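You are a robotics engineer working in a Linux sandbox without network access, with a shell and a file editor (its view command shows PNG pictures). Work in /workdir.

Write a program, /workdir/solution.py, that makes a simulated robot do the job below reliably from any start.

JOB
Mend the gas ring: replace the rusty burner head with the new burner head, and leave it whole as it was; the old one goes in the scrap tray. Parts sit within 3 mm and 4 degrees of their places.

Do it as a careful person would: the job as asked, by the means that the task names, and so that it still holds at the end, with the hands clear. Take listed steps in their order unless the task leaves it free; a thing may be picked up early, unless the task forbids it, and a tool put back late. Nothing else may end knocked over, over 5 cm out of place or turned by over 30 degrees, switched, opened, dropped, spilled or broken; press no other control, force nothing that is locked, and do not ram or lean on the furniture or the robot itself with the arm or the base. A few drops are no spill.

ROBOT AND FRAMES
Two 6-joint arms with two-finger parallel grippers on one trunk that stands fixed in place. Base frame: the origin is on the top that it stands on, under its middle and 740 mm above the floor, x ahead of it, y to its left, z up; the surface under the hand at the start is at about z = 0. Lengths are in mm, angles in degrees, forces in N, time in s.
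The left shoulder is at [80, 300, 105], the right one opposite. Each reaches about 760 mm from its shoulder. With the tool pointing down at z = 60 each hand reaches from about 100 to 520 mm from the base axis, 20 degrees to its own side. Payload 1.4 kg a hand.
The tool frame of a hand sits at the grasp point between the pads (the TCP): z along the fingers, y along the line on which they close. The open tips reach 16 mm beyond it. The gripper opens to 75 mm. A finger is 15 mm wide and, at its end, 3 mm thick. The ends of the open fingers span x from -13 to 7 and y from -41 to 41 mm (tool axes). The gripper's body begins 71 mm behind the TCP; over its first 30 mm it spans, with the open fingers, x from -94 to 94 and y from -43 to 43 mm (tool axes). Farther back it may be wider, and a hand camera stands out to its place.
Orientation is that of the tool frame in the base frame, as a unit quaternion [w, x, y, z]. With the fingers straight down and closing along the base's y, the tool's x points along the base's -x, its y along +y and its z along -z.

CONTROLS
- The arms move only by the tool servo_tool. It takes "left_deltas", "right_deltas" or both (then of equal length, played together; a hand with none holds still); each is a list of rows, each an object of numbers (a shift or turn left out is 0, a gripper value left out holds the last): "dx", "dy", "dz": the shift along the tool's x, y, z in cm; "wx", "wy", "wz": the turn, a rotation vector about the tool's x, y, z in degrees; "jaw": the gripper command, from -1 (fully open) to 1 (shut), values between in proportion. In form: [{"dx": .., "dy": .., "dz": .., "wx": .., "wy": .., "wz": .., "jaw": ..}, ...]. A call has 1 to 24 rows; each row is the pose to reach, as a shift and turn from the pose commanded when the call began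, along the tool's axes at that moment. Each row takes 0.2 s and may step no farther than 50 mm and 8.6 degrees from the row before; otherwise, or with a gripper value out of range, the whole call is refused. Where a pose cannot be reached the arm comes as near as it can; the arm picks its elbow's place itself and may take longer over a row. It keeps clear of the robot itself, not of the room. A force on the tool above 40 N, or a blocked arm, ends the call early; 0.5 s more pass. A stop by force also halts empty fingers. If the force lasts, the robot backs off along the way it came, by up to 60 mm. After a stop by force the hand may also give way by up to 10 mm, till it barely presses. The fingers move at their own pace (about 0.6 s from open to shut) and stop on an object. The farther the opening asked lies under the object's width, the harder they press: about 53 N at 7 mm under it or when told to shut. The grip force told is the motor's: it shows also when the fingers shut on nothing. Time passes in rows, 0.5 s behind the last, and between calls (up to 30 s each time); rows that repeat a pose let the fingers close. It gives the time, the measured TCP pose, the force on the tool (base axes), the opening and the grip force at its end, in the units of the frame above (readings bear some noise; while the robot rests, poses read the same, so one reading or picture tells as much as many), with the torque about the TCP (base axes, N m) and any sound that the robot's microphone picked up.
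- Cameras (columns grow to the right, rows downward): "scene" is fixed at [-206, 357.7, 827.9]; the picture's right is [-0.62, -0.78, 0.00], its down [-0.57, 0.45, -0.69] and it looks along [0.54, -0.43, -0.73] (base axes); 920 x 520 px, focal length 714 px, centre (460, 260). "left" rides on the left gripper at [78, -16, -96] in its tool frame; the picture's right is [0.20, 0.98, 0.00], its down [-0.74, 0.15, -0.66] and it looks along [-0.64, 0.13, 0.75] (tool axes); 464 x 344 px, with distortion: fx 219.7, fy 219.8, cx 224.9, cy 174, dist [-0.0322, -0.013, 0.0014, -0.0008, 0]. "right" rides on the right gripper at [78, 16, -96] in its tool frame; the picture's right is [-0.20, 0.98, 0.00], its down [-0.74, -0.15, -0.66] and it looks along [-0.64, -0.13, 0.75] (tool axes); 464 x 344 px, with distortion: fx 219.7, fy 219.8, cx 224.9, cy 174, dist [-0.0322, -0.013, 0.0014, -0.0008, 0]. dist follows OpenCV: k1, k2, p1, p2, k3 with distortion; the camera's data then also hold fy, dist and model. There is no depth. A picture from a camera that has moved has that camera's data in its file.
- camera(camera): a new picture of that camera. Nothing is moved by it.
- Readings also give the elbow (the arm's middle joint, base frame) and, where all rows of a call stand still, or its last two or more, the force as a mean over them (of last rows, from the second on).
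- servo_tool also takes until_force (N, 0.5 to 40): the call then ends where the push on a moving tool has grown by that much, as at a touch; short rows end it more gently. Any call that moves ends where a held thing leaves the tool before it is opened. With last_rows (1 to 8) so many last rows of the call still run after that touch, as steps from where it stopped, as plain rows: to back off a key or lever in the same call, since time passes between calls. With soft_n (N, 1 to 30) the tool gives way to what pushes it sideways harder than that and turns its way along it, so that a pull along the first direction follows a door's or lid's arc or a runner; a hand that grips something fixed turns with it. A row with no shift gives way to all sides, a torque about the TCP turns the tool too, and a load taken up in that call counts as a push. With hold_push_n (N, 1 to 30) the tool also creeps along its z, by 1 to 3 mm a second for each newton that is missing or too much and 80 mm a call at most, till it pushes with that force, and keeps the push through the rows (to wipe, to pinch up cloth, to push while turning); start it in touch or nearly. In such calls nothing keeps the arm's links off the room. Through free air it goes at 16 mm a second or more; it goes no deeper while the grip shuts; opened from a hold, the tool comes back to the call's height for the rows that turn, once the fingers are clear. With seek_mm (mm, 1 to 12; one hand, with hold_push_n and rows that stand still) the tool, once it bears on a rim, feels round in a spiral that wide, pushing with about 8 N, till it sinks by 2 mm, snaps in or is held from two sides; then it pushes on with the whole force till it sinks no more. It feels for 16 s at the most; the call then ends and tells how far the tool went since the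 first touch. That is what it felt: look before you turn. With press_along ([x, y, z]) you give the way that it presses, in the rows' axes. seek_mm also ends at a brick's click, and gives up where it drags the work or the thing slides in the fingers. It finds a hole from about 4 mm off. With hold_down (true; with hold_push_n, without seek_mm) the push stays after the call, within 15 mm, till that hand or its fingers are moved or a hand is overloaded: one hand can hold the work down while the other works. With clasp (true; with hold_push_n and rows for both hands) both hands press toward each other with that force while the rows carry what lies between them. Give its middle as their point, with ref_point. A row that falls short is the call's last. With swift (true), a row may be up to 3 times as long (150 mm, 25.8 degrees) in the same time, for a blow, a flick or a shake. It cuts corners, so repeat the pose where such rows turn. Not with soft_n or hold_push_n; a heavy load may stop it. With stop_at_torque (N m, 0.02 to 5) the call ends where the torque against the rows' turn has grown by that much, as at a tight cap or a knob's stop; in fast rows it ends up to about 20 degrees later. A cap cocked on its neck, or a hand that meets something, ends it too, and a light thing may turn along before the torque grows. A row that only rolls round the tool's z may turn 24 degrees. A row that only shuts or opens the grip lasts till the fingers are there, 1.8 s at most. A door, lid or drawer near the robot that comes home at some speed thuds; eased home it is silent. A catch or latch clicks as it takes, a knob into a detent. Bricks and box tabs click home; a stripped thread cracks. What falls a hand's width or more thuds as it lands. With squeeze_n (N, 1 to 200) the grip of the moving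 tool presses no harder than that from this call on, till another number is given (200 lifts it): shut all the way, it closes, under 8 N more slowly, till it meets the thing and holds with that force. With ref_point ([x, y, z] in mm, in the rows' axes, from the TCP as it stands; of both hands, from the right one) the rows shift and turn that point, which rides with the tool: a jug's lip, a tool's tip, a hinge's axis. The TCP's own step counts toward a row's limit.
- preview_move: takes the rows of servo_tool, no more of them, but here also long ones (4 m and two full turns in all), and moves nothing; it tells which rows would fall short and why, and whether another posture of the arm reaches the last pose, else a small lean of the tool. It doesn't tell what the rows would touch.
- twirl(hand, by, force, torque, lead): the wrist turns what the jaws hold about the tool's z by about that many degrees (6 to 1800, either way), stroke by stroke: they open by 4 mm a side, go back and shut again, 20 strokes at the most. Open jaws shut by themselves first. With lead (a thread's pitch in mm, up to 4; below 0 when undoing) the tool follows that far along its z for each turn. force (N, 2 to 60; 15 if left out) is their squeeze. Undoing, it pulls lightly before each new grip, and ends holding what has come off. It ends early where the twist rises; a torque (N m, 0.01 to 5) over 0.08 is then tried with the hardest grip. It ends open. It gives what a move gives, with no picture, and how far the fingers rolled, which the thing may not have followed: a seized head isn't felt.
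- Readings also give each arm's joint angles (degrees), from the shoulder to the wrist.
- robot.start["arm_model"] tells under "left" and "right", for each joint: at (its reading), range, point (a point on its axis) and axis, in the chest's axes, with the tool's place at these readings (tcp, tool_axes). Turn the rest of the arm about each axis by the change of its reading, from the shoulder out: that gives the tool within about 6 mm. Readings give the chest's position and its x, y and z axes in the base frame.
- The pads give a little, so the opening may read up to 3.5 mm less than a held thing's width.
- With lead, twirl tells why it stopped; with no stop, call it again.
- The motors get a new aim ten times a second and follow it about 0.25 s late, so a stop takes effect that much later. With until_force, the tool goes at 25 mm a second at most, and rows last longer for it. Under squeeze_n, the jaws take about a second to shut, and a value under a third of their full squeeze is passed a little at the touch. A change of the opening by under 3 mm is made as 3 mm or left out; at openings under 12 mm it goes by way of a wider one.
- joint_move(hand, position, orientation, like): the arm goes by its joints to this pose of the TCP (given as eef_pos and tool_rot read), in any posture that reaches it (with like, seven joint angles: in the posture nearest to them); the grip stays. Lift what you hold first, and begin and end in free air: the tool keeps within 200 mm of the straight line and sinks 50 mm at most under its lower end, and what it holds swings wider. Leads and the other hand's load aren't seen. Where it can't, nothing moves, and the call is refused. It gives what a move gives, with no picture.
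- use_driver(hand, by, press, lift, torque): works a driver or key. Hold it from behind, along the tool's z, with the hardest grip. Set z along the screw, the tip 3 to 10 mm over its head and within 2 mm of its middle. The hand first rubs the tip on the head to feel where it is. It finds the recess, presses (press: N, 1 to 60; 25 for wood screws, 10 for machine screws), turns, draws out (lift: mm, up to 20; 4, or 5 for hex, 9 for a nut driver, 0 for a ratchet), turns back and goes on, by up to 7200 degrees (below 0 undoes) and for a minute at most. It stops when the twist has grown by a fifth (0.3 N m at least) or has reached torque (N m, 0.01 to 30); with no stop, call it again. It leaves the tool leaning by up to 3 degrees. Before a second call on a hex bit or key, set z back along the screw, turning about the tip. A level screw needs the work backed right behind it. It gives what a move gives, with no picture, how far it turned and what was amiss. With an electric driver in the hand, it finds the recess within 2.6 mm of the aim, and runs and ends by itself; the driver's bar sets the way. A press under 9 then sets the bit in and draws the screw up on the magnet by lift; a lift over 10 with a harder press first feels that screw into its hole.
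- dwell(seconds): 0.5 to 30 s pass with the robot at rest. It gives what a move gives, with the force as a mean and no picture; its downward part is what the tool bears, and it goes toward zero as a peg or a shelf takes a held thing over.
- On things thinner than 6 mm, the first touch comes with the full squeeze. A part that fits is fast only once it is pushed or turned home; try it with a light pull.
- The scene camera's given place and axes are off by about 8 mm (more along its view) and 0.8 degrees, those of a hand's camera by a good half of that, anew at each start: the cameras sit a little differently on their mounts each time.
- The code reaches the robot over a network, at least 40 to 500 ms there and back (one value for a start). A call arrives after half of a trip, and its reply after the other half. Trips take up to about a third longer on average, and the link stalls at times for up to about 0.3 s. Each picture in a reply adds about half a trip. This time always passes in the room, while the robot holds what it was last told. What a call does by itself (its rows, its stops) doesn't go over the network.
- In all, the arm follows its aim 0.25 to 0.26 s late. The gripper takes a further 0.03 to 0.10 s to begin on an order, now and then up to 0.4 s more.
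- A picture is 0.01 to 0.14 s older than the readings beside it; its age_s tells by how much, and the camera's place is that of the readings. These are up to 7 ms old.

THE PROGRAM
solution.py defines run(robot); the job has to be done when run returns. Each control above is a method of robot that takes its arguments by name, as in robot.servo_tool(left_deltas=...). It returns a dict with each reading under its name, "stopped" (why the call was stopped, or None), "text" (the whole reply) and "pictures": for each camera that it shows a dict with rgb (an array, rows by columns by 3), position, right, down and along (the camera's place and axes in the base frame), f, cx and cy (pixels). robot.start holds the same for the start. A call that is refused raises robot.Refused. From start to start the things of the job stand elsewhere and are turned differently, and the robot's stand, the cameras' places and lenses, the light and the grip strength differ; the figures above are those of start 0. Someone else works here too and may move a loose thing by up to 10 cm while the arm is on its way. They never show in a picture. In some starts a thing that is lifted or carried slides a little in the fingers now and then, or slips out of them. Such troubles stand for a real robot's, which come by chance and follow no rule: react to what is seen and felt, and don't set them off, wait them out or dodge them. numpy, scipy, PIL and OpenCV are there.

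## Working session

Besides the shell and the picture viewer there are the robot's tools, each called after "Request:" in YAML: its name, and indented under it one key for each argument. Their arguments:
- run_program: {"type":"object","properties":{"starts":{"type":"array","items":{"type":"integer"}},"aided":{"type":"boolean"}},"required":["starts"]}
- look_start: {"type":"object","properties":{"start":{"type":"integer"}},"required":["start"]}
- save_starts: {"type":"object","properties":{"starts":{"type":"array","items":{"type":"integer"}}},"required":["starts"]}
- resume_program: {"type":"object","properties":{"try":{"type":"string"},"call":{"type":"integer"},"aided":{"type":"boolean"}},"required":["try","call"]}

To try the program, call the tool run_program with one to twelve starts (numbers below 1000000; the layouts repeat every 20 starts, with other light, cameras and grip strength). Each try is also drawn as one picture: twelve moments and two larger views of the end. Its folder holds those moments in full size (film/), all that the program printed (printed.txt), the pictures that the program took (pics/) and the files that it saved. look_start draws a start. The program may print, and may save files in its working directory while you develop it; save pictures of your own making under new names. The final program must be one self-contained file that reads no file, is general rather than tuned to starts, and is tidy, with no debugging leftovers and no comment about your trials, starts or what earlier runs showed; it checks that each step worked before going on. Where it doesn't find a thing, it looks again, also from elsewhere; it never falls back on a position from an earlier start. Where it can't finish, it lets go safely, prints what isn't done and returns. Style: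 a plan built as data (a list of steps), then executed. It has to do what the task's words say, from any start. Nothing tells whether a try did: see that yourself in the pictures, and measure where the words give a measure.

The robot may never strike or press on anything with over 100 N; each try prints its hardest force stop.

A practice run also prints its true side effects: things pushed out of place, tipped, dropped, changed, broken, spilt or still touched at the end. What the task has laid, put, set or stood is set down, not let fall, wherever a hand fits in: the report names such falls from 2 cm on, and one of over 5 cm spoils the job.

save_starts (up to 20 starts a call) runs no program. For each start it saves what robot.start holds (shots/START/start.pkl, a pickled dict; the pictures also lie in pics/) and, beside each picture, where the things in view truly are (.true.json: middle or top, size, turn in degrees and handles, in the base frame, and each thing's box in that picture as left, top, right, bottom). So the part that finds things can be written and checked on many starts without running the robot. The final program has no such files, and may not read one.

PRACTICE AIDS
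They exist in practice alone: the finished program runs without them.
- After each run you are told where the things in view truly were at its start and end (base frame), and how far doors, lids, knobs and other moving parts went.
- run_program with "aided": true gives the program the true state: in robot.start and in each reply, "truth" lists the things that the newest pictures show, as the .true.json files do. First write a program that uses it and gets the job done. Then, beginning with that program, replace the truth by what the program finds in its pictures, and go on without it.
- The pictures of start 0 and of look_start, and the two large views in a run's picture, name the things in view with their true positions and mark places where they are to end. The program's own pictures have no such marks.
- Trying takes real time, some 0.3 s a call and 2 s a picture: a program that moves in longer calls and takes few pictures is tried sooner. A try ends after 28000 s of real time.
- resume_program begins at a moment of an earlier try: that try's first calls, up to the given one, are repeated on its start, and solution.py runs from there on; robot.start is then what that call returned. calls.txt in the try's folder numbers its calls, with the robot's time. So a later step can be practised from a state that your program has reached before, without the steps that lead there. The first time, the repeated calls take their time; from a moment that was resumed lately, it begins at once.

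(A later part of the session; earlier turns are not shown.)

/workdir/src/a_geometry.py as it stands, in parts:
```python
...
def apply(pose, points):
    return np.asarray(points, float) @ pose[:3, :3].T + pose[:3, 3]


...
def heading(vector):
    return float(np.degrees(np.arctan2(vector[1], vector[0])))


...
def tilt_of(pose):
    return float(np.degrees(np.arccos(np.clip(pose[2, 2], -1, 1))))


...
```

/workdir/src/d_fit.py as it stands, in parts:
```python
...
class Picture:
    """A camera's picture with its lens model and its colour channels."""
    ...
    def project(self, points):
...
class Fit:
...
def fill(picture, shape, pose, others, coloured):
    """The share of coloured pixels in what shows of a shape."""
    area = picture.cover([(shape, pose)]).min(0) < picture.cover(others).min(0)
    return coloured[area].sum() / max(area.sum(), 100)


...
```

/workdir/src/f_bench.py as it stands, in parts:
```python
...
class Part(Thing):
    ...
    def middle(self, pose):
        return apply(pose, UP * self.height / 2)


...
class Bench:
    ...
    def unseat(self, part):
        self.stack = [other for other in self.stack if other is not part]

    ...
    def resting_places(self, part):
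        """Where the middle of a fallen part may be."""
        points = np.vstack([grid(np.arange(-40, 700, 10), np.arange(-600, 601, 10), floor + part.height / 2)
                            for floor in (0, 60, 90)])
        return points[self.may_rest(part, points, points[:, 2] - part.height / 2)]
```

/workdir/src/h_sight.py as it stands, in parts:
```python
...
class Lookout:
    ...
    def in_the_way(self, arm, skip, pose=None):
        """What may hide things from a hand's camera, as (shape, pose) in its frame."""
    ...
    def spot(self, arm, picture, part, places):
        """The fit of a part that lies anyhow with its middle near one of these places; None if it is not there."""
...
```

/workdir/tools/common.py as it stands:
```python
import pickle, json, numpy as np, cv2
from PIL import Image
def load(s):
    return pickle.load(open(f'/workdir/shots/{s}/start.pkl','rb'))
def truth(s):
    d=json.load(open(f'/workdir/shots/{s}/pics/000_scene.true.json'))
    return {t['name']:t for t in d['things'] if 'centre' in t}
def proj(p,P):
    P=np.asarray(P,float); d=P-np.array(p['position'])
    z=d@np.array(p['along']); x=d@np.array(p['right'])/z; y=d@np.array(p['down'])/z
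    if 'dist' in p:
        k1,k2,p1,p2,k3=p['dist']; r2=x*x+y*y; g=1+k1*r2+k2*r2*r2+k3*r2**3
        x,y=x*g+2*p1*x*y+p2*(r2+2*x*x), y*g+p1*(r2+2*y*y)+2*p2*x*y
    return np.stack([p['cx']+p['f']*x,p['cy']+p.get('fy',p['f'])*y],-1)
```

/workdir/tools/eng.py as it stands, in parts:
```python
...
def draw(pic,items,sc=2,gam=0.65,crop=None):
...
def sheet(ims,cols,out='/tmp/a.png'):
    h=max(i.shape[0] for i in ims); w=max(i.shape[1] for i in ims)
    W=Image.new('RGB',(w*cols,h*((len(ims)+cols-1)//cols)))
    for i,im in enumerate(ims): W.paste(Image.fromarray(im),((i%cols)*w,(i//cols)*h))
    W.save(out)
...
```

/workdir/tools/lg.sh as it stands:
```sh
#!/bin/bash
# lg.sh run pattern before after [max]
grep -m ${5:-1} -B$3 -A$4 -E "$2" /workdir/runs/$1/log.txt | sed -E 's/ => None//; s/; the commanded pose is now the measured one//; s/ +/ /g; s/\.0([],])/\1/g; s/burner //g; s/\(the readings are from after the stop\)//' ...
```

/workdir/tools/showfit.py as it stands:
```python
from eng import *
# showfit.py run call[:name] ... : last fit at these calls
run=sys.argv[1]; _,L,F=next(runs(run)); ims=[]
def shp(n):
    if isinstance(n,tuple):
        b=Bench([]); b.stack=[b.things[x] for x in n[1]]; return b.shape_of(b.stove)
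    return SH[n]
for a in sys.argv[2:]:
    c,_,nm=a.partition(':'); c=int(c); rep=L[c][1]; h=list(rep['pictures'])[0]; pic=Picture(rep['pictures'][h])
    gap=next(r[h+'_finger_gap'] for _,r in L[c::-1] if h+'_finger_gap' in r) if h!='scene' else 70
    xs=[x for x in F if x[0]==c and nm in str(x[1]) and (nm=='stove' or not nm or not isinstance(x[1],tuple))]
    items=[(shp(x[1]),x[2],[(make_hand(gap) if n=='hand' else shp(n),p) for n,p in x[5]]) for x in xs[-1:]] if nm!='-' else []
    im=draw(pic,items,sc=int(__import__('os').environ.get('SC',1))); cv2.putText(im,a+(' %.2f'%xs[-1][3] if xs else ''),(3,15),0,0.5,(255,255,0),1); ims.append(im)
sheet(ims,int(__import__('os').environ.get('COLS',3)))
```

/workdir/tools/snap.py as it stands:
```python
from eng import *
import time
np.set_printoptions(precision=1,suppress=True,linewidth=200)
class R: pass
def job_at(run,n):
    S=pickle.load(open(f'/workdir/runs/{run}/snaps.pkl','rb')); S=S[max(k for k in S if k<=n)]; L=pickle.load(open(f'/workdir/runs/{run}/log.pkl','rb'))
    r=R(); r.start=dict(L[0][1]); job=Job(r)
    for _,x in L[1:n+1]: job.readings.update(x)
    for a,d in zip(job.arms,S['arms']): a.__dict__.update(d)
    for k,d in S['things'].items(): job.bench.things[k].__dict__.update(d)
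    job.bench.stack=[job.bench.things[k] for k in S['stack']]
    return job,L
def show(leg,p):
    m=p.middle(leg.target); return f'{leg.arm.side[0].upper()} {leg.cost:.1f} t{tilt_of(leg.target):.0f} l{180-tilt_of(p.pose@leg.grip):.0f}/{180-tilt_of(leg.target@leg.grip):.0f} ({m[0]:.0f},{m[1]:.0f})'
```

```bash
cd /workdir && export OMP_NUM_THREADS=1 OPENBLAS_NUM_THREADS=1 && ls runs | tail -20 && cat tools/eng.py | head -60 && tools/lg.sh 017_start53 '^\[18[0-9] ' 0 60 | head -80
```

```text
014_start30
014_start31
015_start28
015_start38
016_start40
016_start41
016_start42
016_start43
016_start44
016_start45
017_start46
017_start47
017_start48
017_start49
017_start50
017_start51
017_start52
017_start53
017_start54
017_start55
import sys,glob,pickle,json
sys.path.insert(0,'/workdir/tools')
from PIL import Image
for _f in sorted(glob.glob('/workdir/src/*.py')): exec(compile(open(_f).read(),_f,'exec'))
from common import load,truth
def draw(pic,items,sc=2,gam=0.65,crop=None):
    im=cv2.resize((255*(pic.rgb/255.)**gam).astype(np.uint8),None,fx=sc,fy=sc,interpolation=cv2.INTER_CUBIC)
    for shape,pose,others in items:
        e=visible_edges(pic,shape,pose,others)
        if not len(e): continue
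        px,n=edge_pixels(pic,e,pose); o,c=find_steps(pic,e,px,n,1.5)
        for u,oo,cc in zip(px,o,c):
            col=(0,255,0) if cc>0.4 and abs(oo)<0.8 else (255,0,0)
            x,y=np.round((u+0.5)*sc-0.5).astype(int); im[max(y,0):y+1+(sc>2),max(x,0):x+1+(sc>1)]=col
    if crop is not None: im=im[crop[1]*sc:crop[3]*sc,crop[0]*sc:crop[2]*sc]
    return im
def sheet(ims,cols,out='/tmp/a.png'):
    h=max(i.shape[0] for i in ims); w=max(i.shape[1] for i in ims)
    W=Image.new('RGB',(w*cols,h*((len(ims)+cols-1)//cols)))
    for i,im in enumerate(ims): W.paste(Image.fromarray(im),((i%cols)*w,(i//cols)*h))
    W.save(out)
def toolpose(r,h):
    q=r[h+'_tool_rot']; return frame(r[h+'_eef_pos'],Rotation.from_quat([q[1],q[2],q[3],q[0]]).as_matrix())
def shots(run,tag=None):
    """(hand, Picture, reading dict, tag)"""
    last={}; out=[]
    for t,r in pickle.load(open(f'/workdir/runs/{run}/log.pkl','rb')):
        last={**last,**r}
        for h,p in r.get('pictures',{}).items():
            if tag is None or t==tag: out.append((h,Picture(p),last,t))
    return out
def bundle(build,dims,views,free,rounds=(5,4,3,2,2,1.5),dsig=3.0,verbose=True):
    """views: list of dict(pic,key,pose[dict key->pose shared],args,others). build(dims,*args)->Shape."""
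    dims=dict(dims); d0=dict(dims); poses={v['key']:v['pose'] for v in views}; keys=list(poses); spread={v['key']:np.array(v.get('spread',[30]*3+[10]*3),float) for v in views}; p0=dict(poses)
    for w in rounds:
        n=len(free)+6*len(keys); H=np.zeros((n,n)); g=np.zeros(n); cache={}; sc=[]
        for v in views:
            a=v.get('args',())
            if a not in cache: cache[a]=(build(dims,*a),[build({**dims,k:dims[k]+0.02},*a) for k in free])
            sh,alt=cache[a]; pic=v['pic']; pose=poses[v['key']]; pre=v.get('pre',np.eye(4))
            e=visible_edges(pic,sh,pre@pose,v.get('others',())); K=lambda x:x['point'].tobytes()+x['faces'].tobytes()+x['outline'].tobytes(); tab={K(x):i for i,x in enumerate(sh.edges)}; idx=[tab[K(x)] for x in e]
            px,nr=edge_pixels(pic,e,pre@pose); o,c=find_steps(pic,e,px,nr,w); wt=c/(1+(o/(0.5*w))**2)**2
            J=[np.sum((pic.project(apply(pre@pose,s.edges['point'][idx]))-px)*nr,1)/0.02 for s in alt]+[np.sum((pic.project(apply(pre@pose@nudge(0.01*x),e['point']))-px)*nr,1)/0.01 for x in np.eye(6)]
            J=np.array(J).T; k=len(free)+6*keys.index(v['key']); ii=np.r_[np.arange(len(free)),k+np.arange(6)].astype(int)
            H[np.ix_(ii,ii)]+=J.T@(J*wt[:,None]); g[ii]+=J.T@(wt*o); sc.append((c*np.exp(-0.5*(o/0.7)**2)).mean())
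        for i,k in enumerate(free): H[i,i]+=1/dsig**2; g[i]-=(dims[k]-d0[k])/dsig**2
        for j,k in enumerate(keys):
            ii=len(free)+6*j+np.arange(6); H[ii,ii]+=1/spread[k]**2; g[ii]-=nudge_of(inverse(p0[k])@poses[k])/spread[k]**2
        x=np.linalg.solve(H,g)
        for i,k in enumerate(free): dims[k]+=x[i]
        for j,k in enumerate(keys): poses[k]=poses[k]@nudge(x[len(free)+6*j:][:6])
    C=np.sqrt(np.diag(np.linalg.inv(H)))
    if verbose: print('score %.2f min %.2f'%(np.mean(sc),np.min(sc)),' '.join('%s=%.2f(%.2f)'%(k,dims[k],C[i]) for i,k in enumerate(free)))
    return dims,poses
def runs(pat):
    for d in sorted(glob.glob(f'/workdir/runs/{pat}')):
        L=pickle.load(open(d+'/log.pkl','rb')); F=pickle.load(open(d+'/fits.pkl','rb'))
        yield d.split('/')[-1],L,F
def mounts(F):
    f=[x for x in F if x[1]=='fingers']; return {'left':inverse(f[1][2] if len(f)>2 else f[0][2]),'right':inverse(f[-1][2])}
[181 t294] lower right [ 276.2 -195.3 36. ] yaw-150.2 tilt90.0 => 3.81 at [ 277.6 -195.5 47.5] F[1, 0.1, -1.9] gap 50.7
[182 t296] jaws 56.70 => 56.80 at [ 275.9 -193.4 52.4] F[-0.7, -0.1, 0.3] gap 56.8
[183 t296] settle [ 279.1 -199. 57.1] yaw117.9 tilt126.2 3 => 2.11 
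[184 t298] jaws 62 => 61.90 at [ 279.5 -198.3 60.2] F[-1.2, 0.1, 0.4] gap 61.9
[185 t299] let_go right 
[186 t301] jaws 70 => 70.00 at [ 293. -221.8 81.8] F[-0.6, -0.7, -0.5] gap 70.0
[187 t301] fit_near right new head [ 276.2 -195.3 36. ] yaw-150.2 tilt90.0 8 4,2,6 => Fit(0.17 n188 w4) 
[187 t301] lose new head [ 276.2 -195.3 36. ] yaw-150.2 tilt90.0 
[187 t301] check right new head None 
[187 t301] put Leg(19.0 right lean 142 -> [ 276.2 -195.3] tilt 90) 
[187 t301] carry new head None 
[188 t306] go right [ 257.2 -210.3 126.5] yaw-155.5 tilt168.0 at [ 258.3 -211.1 124.7] F[0.2, 0.6, 0.2] gap 70.0
[189 t306] spot right new head => Fit(0.64 n143 w6) 
[190 t314] go right [ 272.7 -203.6 96.3] yaw-64.5 tilt168.0 at [ 272.3 -204.6 97.3] F[0.4, 0.7, 0.1] gap 70.0
[191 t314] spot right new head 
[191 t314] confirm new head => False 
[192 t321] go right [ 203.2 -243.7 126.5] yaw-106.9 tilt168.0 at [ 202.8 -242.5 125.6] F[-1.5, -0.7, -1] gap 70.0
[193 t321] spot right new head => Fit(0.52 n150 w2) 
[194 t329] go right [ 239. -172.7 94. ] yaw165.8 tilt168.0 at [ 239.7 -173.8 95.3] F[-1.1, -0.6, -0.6] gap 70.0
[195 t329] spot right new head 
[195 t329] confirm new head => False 
[196 t335] go right [ 329.1 -123.7 126.5] yaw-146.8 tilt168.0 at [ 329.2 -125.1 126.3] F[-0.8, 0.2, -1.6] gap 70.0
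[197 t335] spot right new head 
[198 t341] go right [ 176.8 -134.5 126.5] yaw-125.2 tilt168.0 at [ 179.3 -133.4 128. ] F[0.1, 1.2, -0.2] gap 70.0
[199 t341] spot right new head => Fit(0.71 n183 w19) 
[200 t347] go right [ 256.3 -206.7 97.5] yaw-104.9 tilt168.0 at [ 254.6 -207.2 95.9] F[-0.7, 0.1, -0.4] gap 70.0
[201 t347] spot right new head 
[201 t347] confirm new head => False 
[202 t353] go right [ 210.9 -328.4 126.5] yaw-138.6 tilt168.0 at [ 210.9 -327.5 126.3] F[-0.7, 1, -0.7] gap 70.0
[203 t353] spot right new head 
[204 t359] go right [ 416.7 -159.2 126.5] yaw-158.5 tilt168.0 at [ 417. -161.2 129.1] F[-1.2, -1.6, -1.2] gap 70.0
[205 t359] spot right new head => Fit(0.63 n66 w7) 
[206 t366] go right [474.9 -58.4 156.5] yaw159.7 tilt155.3 at [475.9 -58.3 157.6] F[1.6, 1.1, 1.7] gap 70.0
[207 t366] spot right new head 
[207 t366] confirm new head => False 
[209 t378] go right [ 215.4 -284.8 126.5] yaw-68.4 tilt168.0 at [ 219.8 -282.8 127.5] F[0.2, 0.4, -0.3] gap 70.0
[210 t378] spot right new head 
[211 t386] go right [264.6 -39.7 126.5] yaw-128.1 tilt168.0 at [263. -40.6 124.3] F[-1.3, -0.9, -1.2] gap 70.0
[212 t386] spot right new head => Fit(0.58 n92 w9) 
[213 t392] go right [485.3 -77.2 174.8] yaw-101.9 tilt155.2 at [485.3 -78. 176.1] F[0.6, 1.3, 0.3] gap 70.0
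[214 t392] spot right new head 
[214 t392] confirm new head => False 
[215 t399] go right [303.3 -28.6 126.5] yaw-131.9 tilt168.0 at [303.3 -28.9 125. ] F[-1.5, -1.6, -0.5] gap 70.0
[216 t399] spot right new head 
[218 t409] go right [ 207.5 -342.1 126.5] yaw108.4 tilt168.0 at [ 209.9 -341.7 126.4] F[-0.2, 0.8, -0.1] gap 70.0
[219 t409] spot right new head 
[220 t417] go right [ 445.7 -205.9 126.5] yaw-166.3 tilt168.0 at [ 446. -210.5 126.3] F[-2.1, 0.3, -0.3] gap 70.0
[221 t417] spot right new head => Fit(0.47 n86 w3) 
[222 t423] go right [ 470.9 -105.4 185.3] yaw154.7 tilt155.3 at [ 470.1 -104.2 186.2] F[-1.3, -1.5, -1.1] gap 70.0
[223 t423] spot right new head 
[223 t423] confirm new head => False 
[224 t430] go right [ 456.3 -167.9 126.5] yaw-161.6 tilt168.0 at [ 457.1 -166.6 127.6] F[0.8, 1, -0.4] gap 70.0
[225 t430] spot right new head 
[226 t437] go right [ 465. -260. 126.5] yaw-126.9 tilt168.0 at [ 464.4 -260.5 124.3] F[0.8, 0.8, 0.5] gap 70.0
[227 t437] spot right new head 
[228 t443] go right [ 485.6 -205.4 126.5] yaw-167.5 tilt168.0 at [ 486.1 -206.2 129. ] F[1.7, 0, 0.3] gap 70.0
[229 t443] spot right new head 
[230 t450] go right [ 295. -385.5 185. ] yaw160.0 tilt164.0 at [ 295.8 -384. 182.5] F[-1.2, 0.4, -0.2] gap 70.0
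[231 t452] jaws 75 => 74.50 at [295.3 385.1 184.6] F[-0.5, -0.2, 0.1] gap 74.5
[232 t457] go left [206.9 61.3 126.5] yaw121.6 tilt168.0 at [206.6 61.9 126.8] F[0.3, 0.9, -0.5] gap 74.5
[233 t457] spot left new head 
```

```bash
cd /workdir && export OMP_NUM_THREADS=1 OPENBLAS_NUM_THREADS=1 && cd tools && COLS=4 python showfit.py 017_start53 187:- 189:- 191:- 193:- 195:- 199:- 201:- 207:- && cd .. && tools/lg.sh 017_start53 '^\[233 ' 0 40
```

```text
[233 t457] spot left new head 
[234 t464] go left [385.1 7.7 126.5] yaw-174.7 tilt168.0 at [383.3 5.8 126.5] F[-2.5, 2.2, -1.8] gap 74.5
[235 t464] spot left new head 
[235 t464] FAILURE in search the new head was not found
[236 t473] go left [295. 385.5 185. ] yaw-160.0 tilt164.0 at [294.4 384.9 184.4] F[-0.5, -0.6, -1.4] gap 74.5
[237 t476] go right [ 257.2 -210.3 126.5] yaw-155.5 tilt168.0 at [ 257.3 -212.1 128.1] F[0.1, -0.3, -1.5] gap 70.0
[238 t476] spot right new head => Fit(0.58 n143 w5) 
[239 t485] go right [ 272.8 -203.1 95.3] yaw-64.4 tilt168.0 at [ 273.4 -203.6 95.5] F[-0.2, 0.2, -0.6] gap 70.0
[240 t485] spot right new head 
[240 t485] confirm new head => False 
[241 t490] go right [ 203.2 -243.7 126.5] yaw-106.9 tilt168.0 at [ 203. -242.4 126.3] F[-0.1, 0.2, 0.7] gap 70.0
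[242 t490] spot right new head => Fit(0.56 n151 w2) 
[243 t498] go right [ 239.1 -172.6 94.5] yaw165.8 tilt168.0 at [ 240.3 -173.9 95.1] F[-1.1, -1.5, -1.6] gap 70.0
[244 t498] spot right new head 
[244 t498] confirm new head => False 
[245 t504] go right [ 329.1 -123.7 126.5] yaw-146.8 tilt168.0 at [ 329. -124.4 126.4] F[-1.4, -0.8, -1.1] gap 70.0
[246 t504] spot right new head => Fit(0.52 n121 w8) 
[247 t511] go right [471.9 -53.4 159.4] yaw160.4 tilt155.3 at [471.3 -52.6 159.8] F[-1.6, -0.2, -0.5] gap 70.0
[248 t511] spot right new head 
[248 t511] confirm new head => False 
[249 t520] go right [ 176.8 -134.5 126.5] yaw-125.2 tilt168.0 at [ 178.2 -133.2 126.6] F[0.4, 0.8, 0.4] gap 70.0
[250 t520] spot right new head => Fit(0.70 n182 w19) 
[251 t526] go right [ 255.7 -207. 98.1] yaw-104.9 tilt168.0 at [ 254.3 -208.1 97.1] F[0.5, 1, 1.1] gap 70.0
[252 t526] spot right new head 
[252 t526] confirm new head => False 
[253 t532] go right [ 210.9 -328.4 126.5] yaw-138.6 tilt168.0 at [ 211. -328. 126.6] F[0, 0.1, -1.3] gap 70.0
[254 t532] spot right new head 
[255 t539] go right [ 416.7 -159.2 126.5] yaw-158.5 tilt168.0 at [ 418. -159.6 128.9] F[-1.8, 0.3, -0.7] gap 70.0
[256 t539] spot right new head => Fit(0.66 n66 w7) 
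[257 t545] go right [474.9 -58.5 157.6] yaw159.7 tilt155.3 at [475.4 -58.7 158.5] F[0.7, 0.5, -0.3] gap 70.0
[258 t545] spot right new head 
[258 t545] confirm new head => False 
[260 t557] go right [ 215.4 -284.8 126.5] yaw-68.4 tilt168.0 at [ 219. -281.5 126.9] F[0.5, -0.1, 0.2] gap 70.0
[261 t557] spot right new head 
[262 t565] go right [264.6 -39.7 126.5] yaw-128.1 tilt168.0 at [262.9 -40.9 126.1] F[-1.4, -1.5, -0.9] gap 70.0
[263 t565] spot right new head => Fit(0.60 n97 w5) 
[264 t572] go right [486.2 -79. 174.8] yaw-102.1 tilt155.2 at [485.9 -78.3 175.1] F[-2, -0.6, -1.1] gap 70.0
[265 t572] spot right new head 
[265 t572] confirm new head => False 
[266 t578] go right [ 435.9 -196.6 126.5] yaw-164.6 tilt168.0 at [ 437. -195.1 124.6] F[0.7, 0.3, 1.2] gap 70.0
[267 t578] spot right new head 
```

View /tmp/a.png

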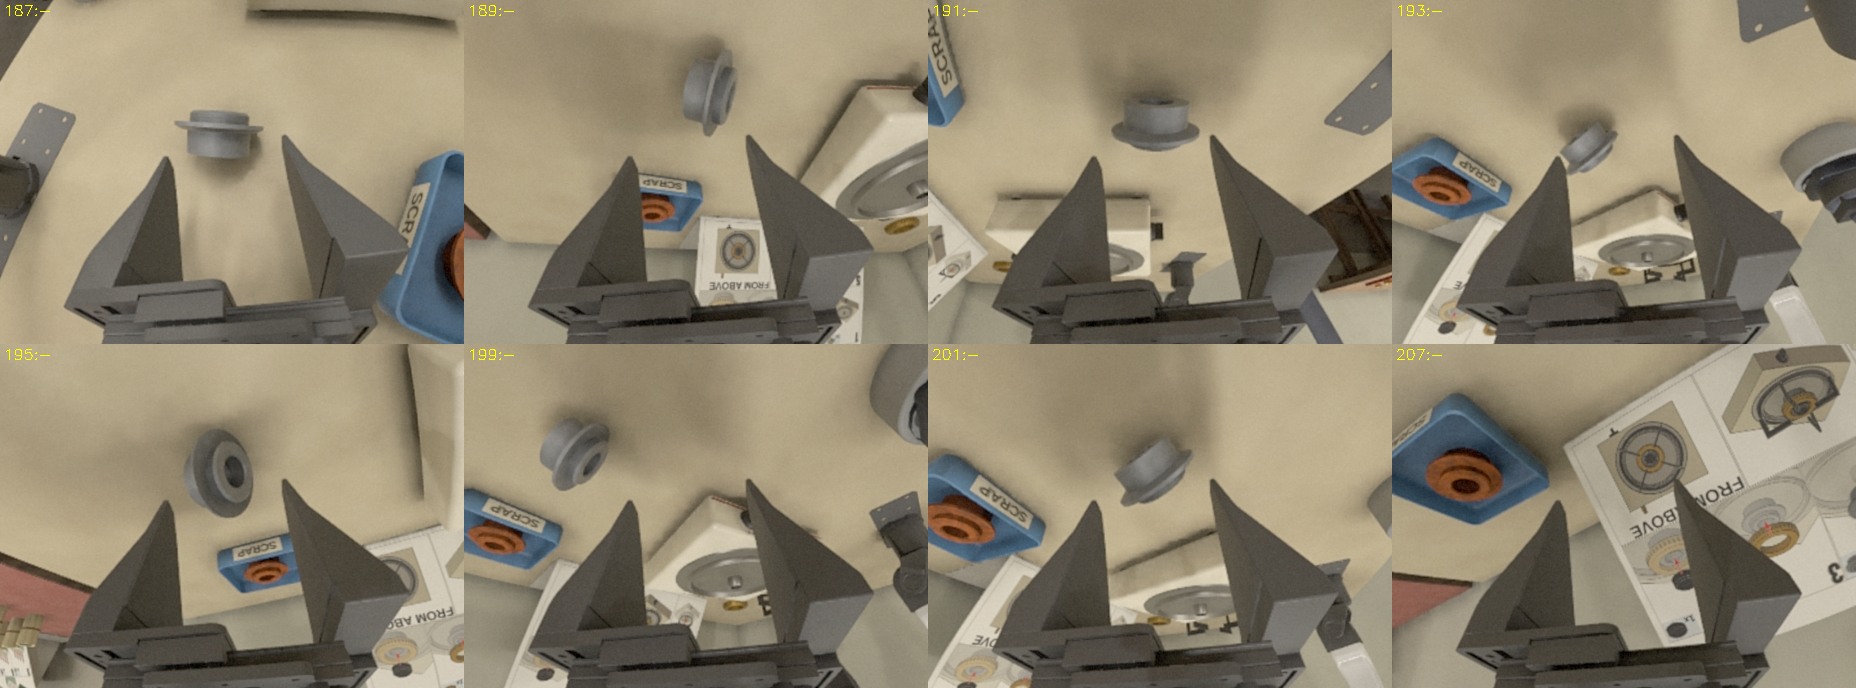

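```bash
cd /workdir && export OMP_NUM_THREADS=1 OPENBLAS_NUM_THREADS=1 && cat > tools/t_spot.py <<'EOF'
from snap import *
run=sys.argv[1]; name=sys.argv[2]; ims=[]
for c in map(int,sys.argv[5:]):
    job,L=job_at(run,c); h=list(L[c][1]['pictures'])[0]; arm=[a for a in job.arms if a.side==h][0]; pic=Picture(L[c][1]['pictures'][h])
    part=job.bench.things[name]; part.lost=True; job.bench.unseat(part)
    places=job.bench.resting_places(part); places=places[np.linalg.norm(places[:,:2]-[float(sys.argv[3]),float(sys.argv[4])],axis=1)<45]
    camera, others, coloured = arm.camera(), job.in_the_way(arm, [part]), pic.coloured(part.colour)
    fits=[]; ew=job.either_way_up
    def e(*a): f=ew(*a); fits.append(f); return f
    job.either_way_up=e
    t=time.time(); r=job.spot(arm,pic,part,places); print(c,'->',r and round(r.score,2),f'{time.time()-t:.1f}s')
    for f in sorted(fits,key=Fit.merit,reverse=True)[:3]:
        pose=camera@f.pose
        print(f'   {f.score:.2f} n{f.count} fill {fill(pic,part.shape,f.pose,others,coloured):.2f} mid {part.middle(pose)} tilt {tilt_of(pose):.0f} az {heading(pose[:3,2]):.0f} bottom {apply(pose,part.hull)[:,2].min():.1f} w {np.linalg.eigvalsh(f.weight[:2,:2])[0]:.1f}')
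    f=max(fits,key=Fit.merit); x,y=pic.project(f.pose[:3,3]).astype(int).clip(70,[394,274])
    ims.append(draw(pic,[(part.shape,f.pose,others)],sc=3,crop=(x-70,y-70,x+70,y+70)))
sheet(ims,4)
EOF
cd tools && python t_spot.py 017_start53 "new burner head" 262 -200 187 189 191 193 195 197 199 201
```

```text
187 -> None 3.0s
   0.39 n117 fill 0.80 mid [ 270.9 -188.8   42.4] tilt 70 az 104 bottom 10.3 w 0.4
   0.25 n182 fill 0.78 mid [ 257.7 -181.8   23.1] tilt 42 az 97 bottom -6.4 w 4.0
   0.25 n187 fill 0.67 mid [ 264.  -186.5   33. ] tilt 40 az 93 bottom 3.7 w 7.5
189 -> 0.64 3.0s
   0.64 n143 fill 0.89 mid [ 263.  -185.8   33.1] tilt 66 az 103 bottom 2.1 w 5.6
   0.64 n143 fill 0.90 mid [ 263.1 -185.7   32.9] tilt 66 az 103 bottom 1.9 w 5.5
   0.64 n143 fill 0.90 mid [ 263.2 -185.7   32.8] tilt 66 az 103 bottom 1.8 w 5.4
191 -> 0.48 3.5s
   0.48 n161 fill 0.82 mid [ 263.  -186.1   32.7] tilt 65 az 102 bottom 1.9 w 5.9
   0.48 n161 fill 0.82 mid [ 263.  -186.1   32.7] tilt 65 az 102 bottom 1.9 w 5.8
   0.36 n161 fill 0.76 mid [ 261.8 -189.2   39.5] tilt 65 az 97 bottom 8.8 w 4.1
193 -> 0.52 3.1s
   0.52 n150 fill 0.86 mid [ 263.7 -184.7   32.1] tilt 67 az 101 bottom 0.6 w 1.8
   0.52 n150 fill 0.86 mid [ 264.2 -183.7   30.9] tilt 68 az 101 bottom -0.7 w 1.8
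   0.52 n151 fill 0.86 mid [ 264.8 -182.3   29.1] tilt 68 az 101 bottom -2.6 w 1.9
195 -> 0.76 4.0s
   0.76 n211 fill 0.83 mid [ 263.3 -185.5   34.1] tilt 66 az 103 bottom 2.9 w 57.8
   0.47 n211 fill 0.79 mid [ 260.4 -185.5   36.1] tilt 67 az 105 bottom 4.6 w 20.9
   0.44 n184 fill 0.83 mid [ 271.9 -189.4   22.7] tilt 115 az -77 bottom -12.8 w 14.6
197 -> None 0.6s
   0.64 n18 fill 0.75 mid [ 276.7 -197.7   30.9] tilt 115 az 166 bottom -4.8 w 0.1
199 -> 0.71 3.8s
   0.71 n183 fill 0.91 mid [ 263.8 -187.3   34.3] tilt 65 az 103 bottom 3.4 w 19.5
   0.71 n183 fill 0.91 mid [ 263.8 -187.3   34.3] tilt 65 az 103 bottom 3.4 w 19.2
   0.71 n183 fill 0.91 mid [ 263.9 -187.3   34.2] tilt 65 az 103 bottom 3.5 w 18.9
201 -> 0.47 3.2s
   0.47 n164 fill 0.89 mid [ 264.5 -184.    31.2] tilt 66 az 102 bottom 0.1 w 2.7
   0.47 n164 fill 0.89 mid [ 264.5 -184.    31.2] tilt 66 az 102 bottom 0.1 w 2.6
   0.36 n140 fill 0.83 mid [ 258.3 -187.9   37.4] tilt 62 az 104 bottom 6.7 w 0.5
```

View /tmp/a.png

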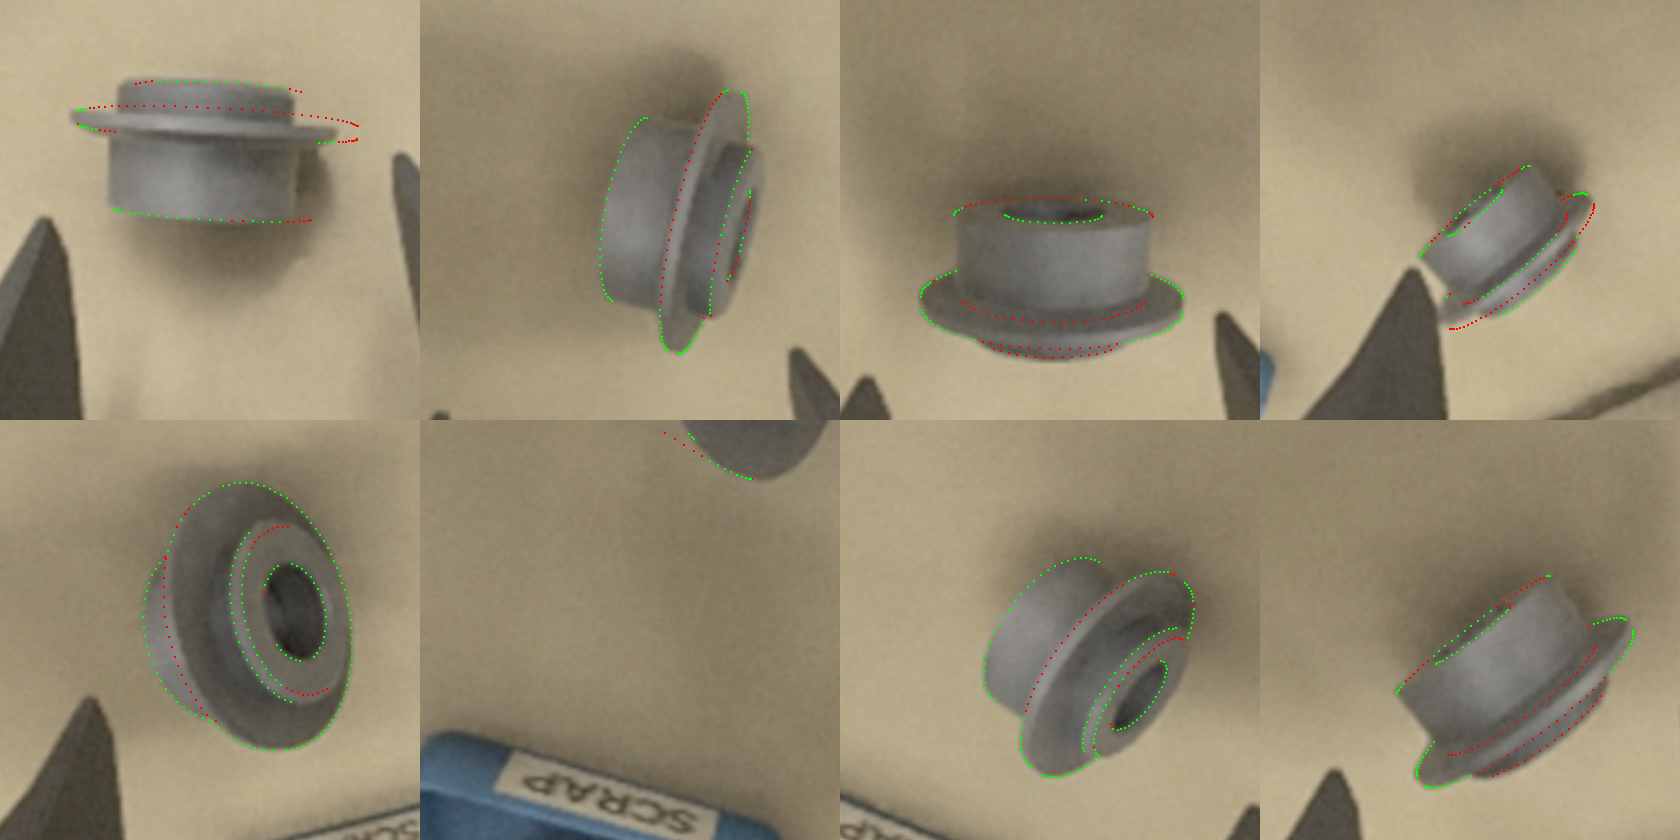

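```bash
cd /workdir && cat tools/scores.py; sed -n 60,100p tools/eng.py; cp -r src old/v5 2>/dev/null; ls old
```

```text
import re,sys,glob,numpy as np,collections
S=collections.defaultdict(list)
for f in sorted(sum((glob.glob(f'/workdir/runs/{p}*/log.txt') for p in sys.argv[1:]),[])):
    for l in open(f):
        m=re.search(r'^\[(\d+) .*\] recognise \w+\s+(.*) => (\w+) Fit\(([\d.]+) n(\d+)',l)
        if m: S[m[2]+' '+m[3]].append((float(m[4]),f.split('/')[-2][1:].replace('_start','/')+':'+m[1]))
        m=re.search(r'^\[(\d+) .*\] measure_load .* Fit\(([\d.]+) n(\d+).* gap ([\d.]+)',l)
        if m: S['load %d'%(round(float(m[4])/10.5))].append((float(m[2]),f.split('/')[-2][1:].replace('_start','/')+':'+m[1]))
for k,v in sorted(S.items()):
    v.sort(); print(k,len(v),np.percentile([x[0] for x in v],[5,25,50,90]).round(2),v[:5])
    f=[x for x in F if x[1]=='fingers']; return {'left':inverse(f[1][2] if len(f)>2 else f[0][2]),'right':inverse(f[-1][2])}
SH={'pan support':make_support(),'gas ring':make_stove(),'flame ring':make_ring(),'burner cap':make_cap(),'scrap tray':make_tray(),'leaflet':make_leaflet(),'new burner head':make_head(GREY),'rusty burner head':make_head(RUST)}
def views(pat,names,ctx=('measure_load','recognise','check')):
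    out=[]
    for run,L,F in runs(pat):
        seen={}
        for x in F:
            if x[1] in names and x[-1] in ctx: seen[x[0],x[1]]=x
        for x in seen.values():
            rep=L[x[0]][1]; h=list(rep['pictures'])[0]
            gap=next(r[h+'_finger_gap'] for _,r in L[x[0]::-1] if h+'_finger_gap' in r)
            oth=[(make_hand(gap) if n=='hand' else SH[n],p) for n,p in x[5]]
            out.append(dict(pic=Picture(rep['pictures'][h]),key=(run,x[0],x[1]),pose=x[2],others=oth,name=x[1],ctx=x[-1],score=x[3],prior=x[6],spread0=x[7],count=x[4]))
    return out
src1
src2
v3
v5
```

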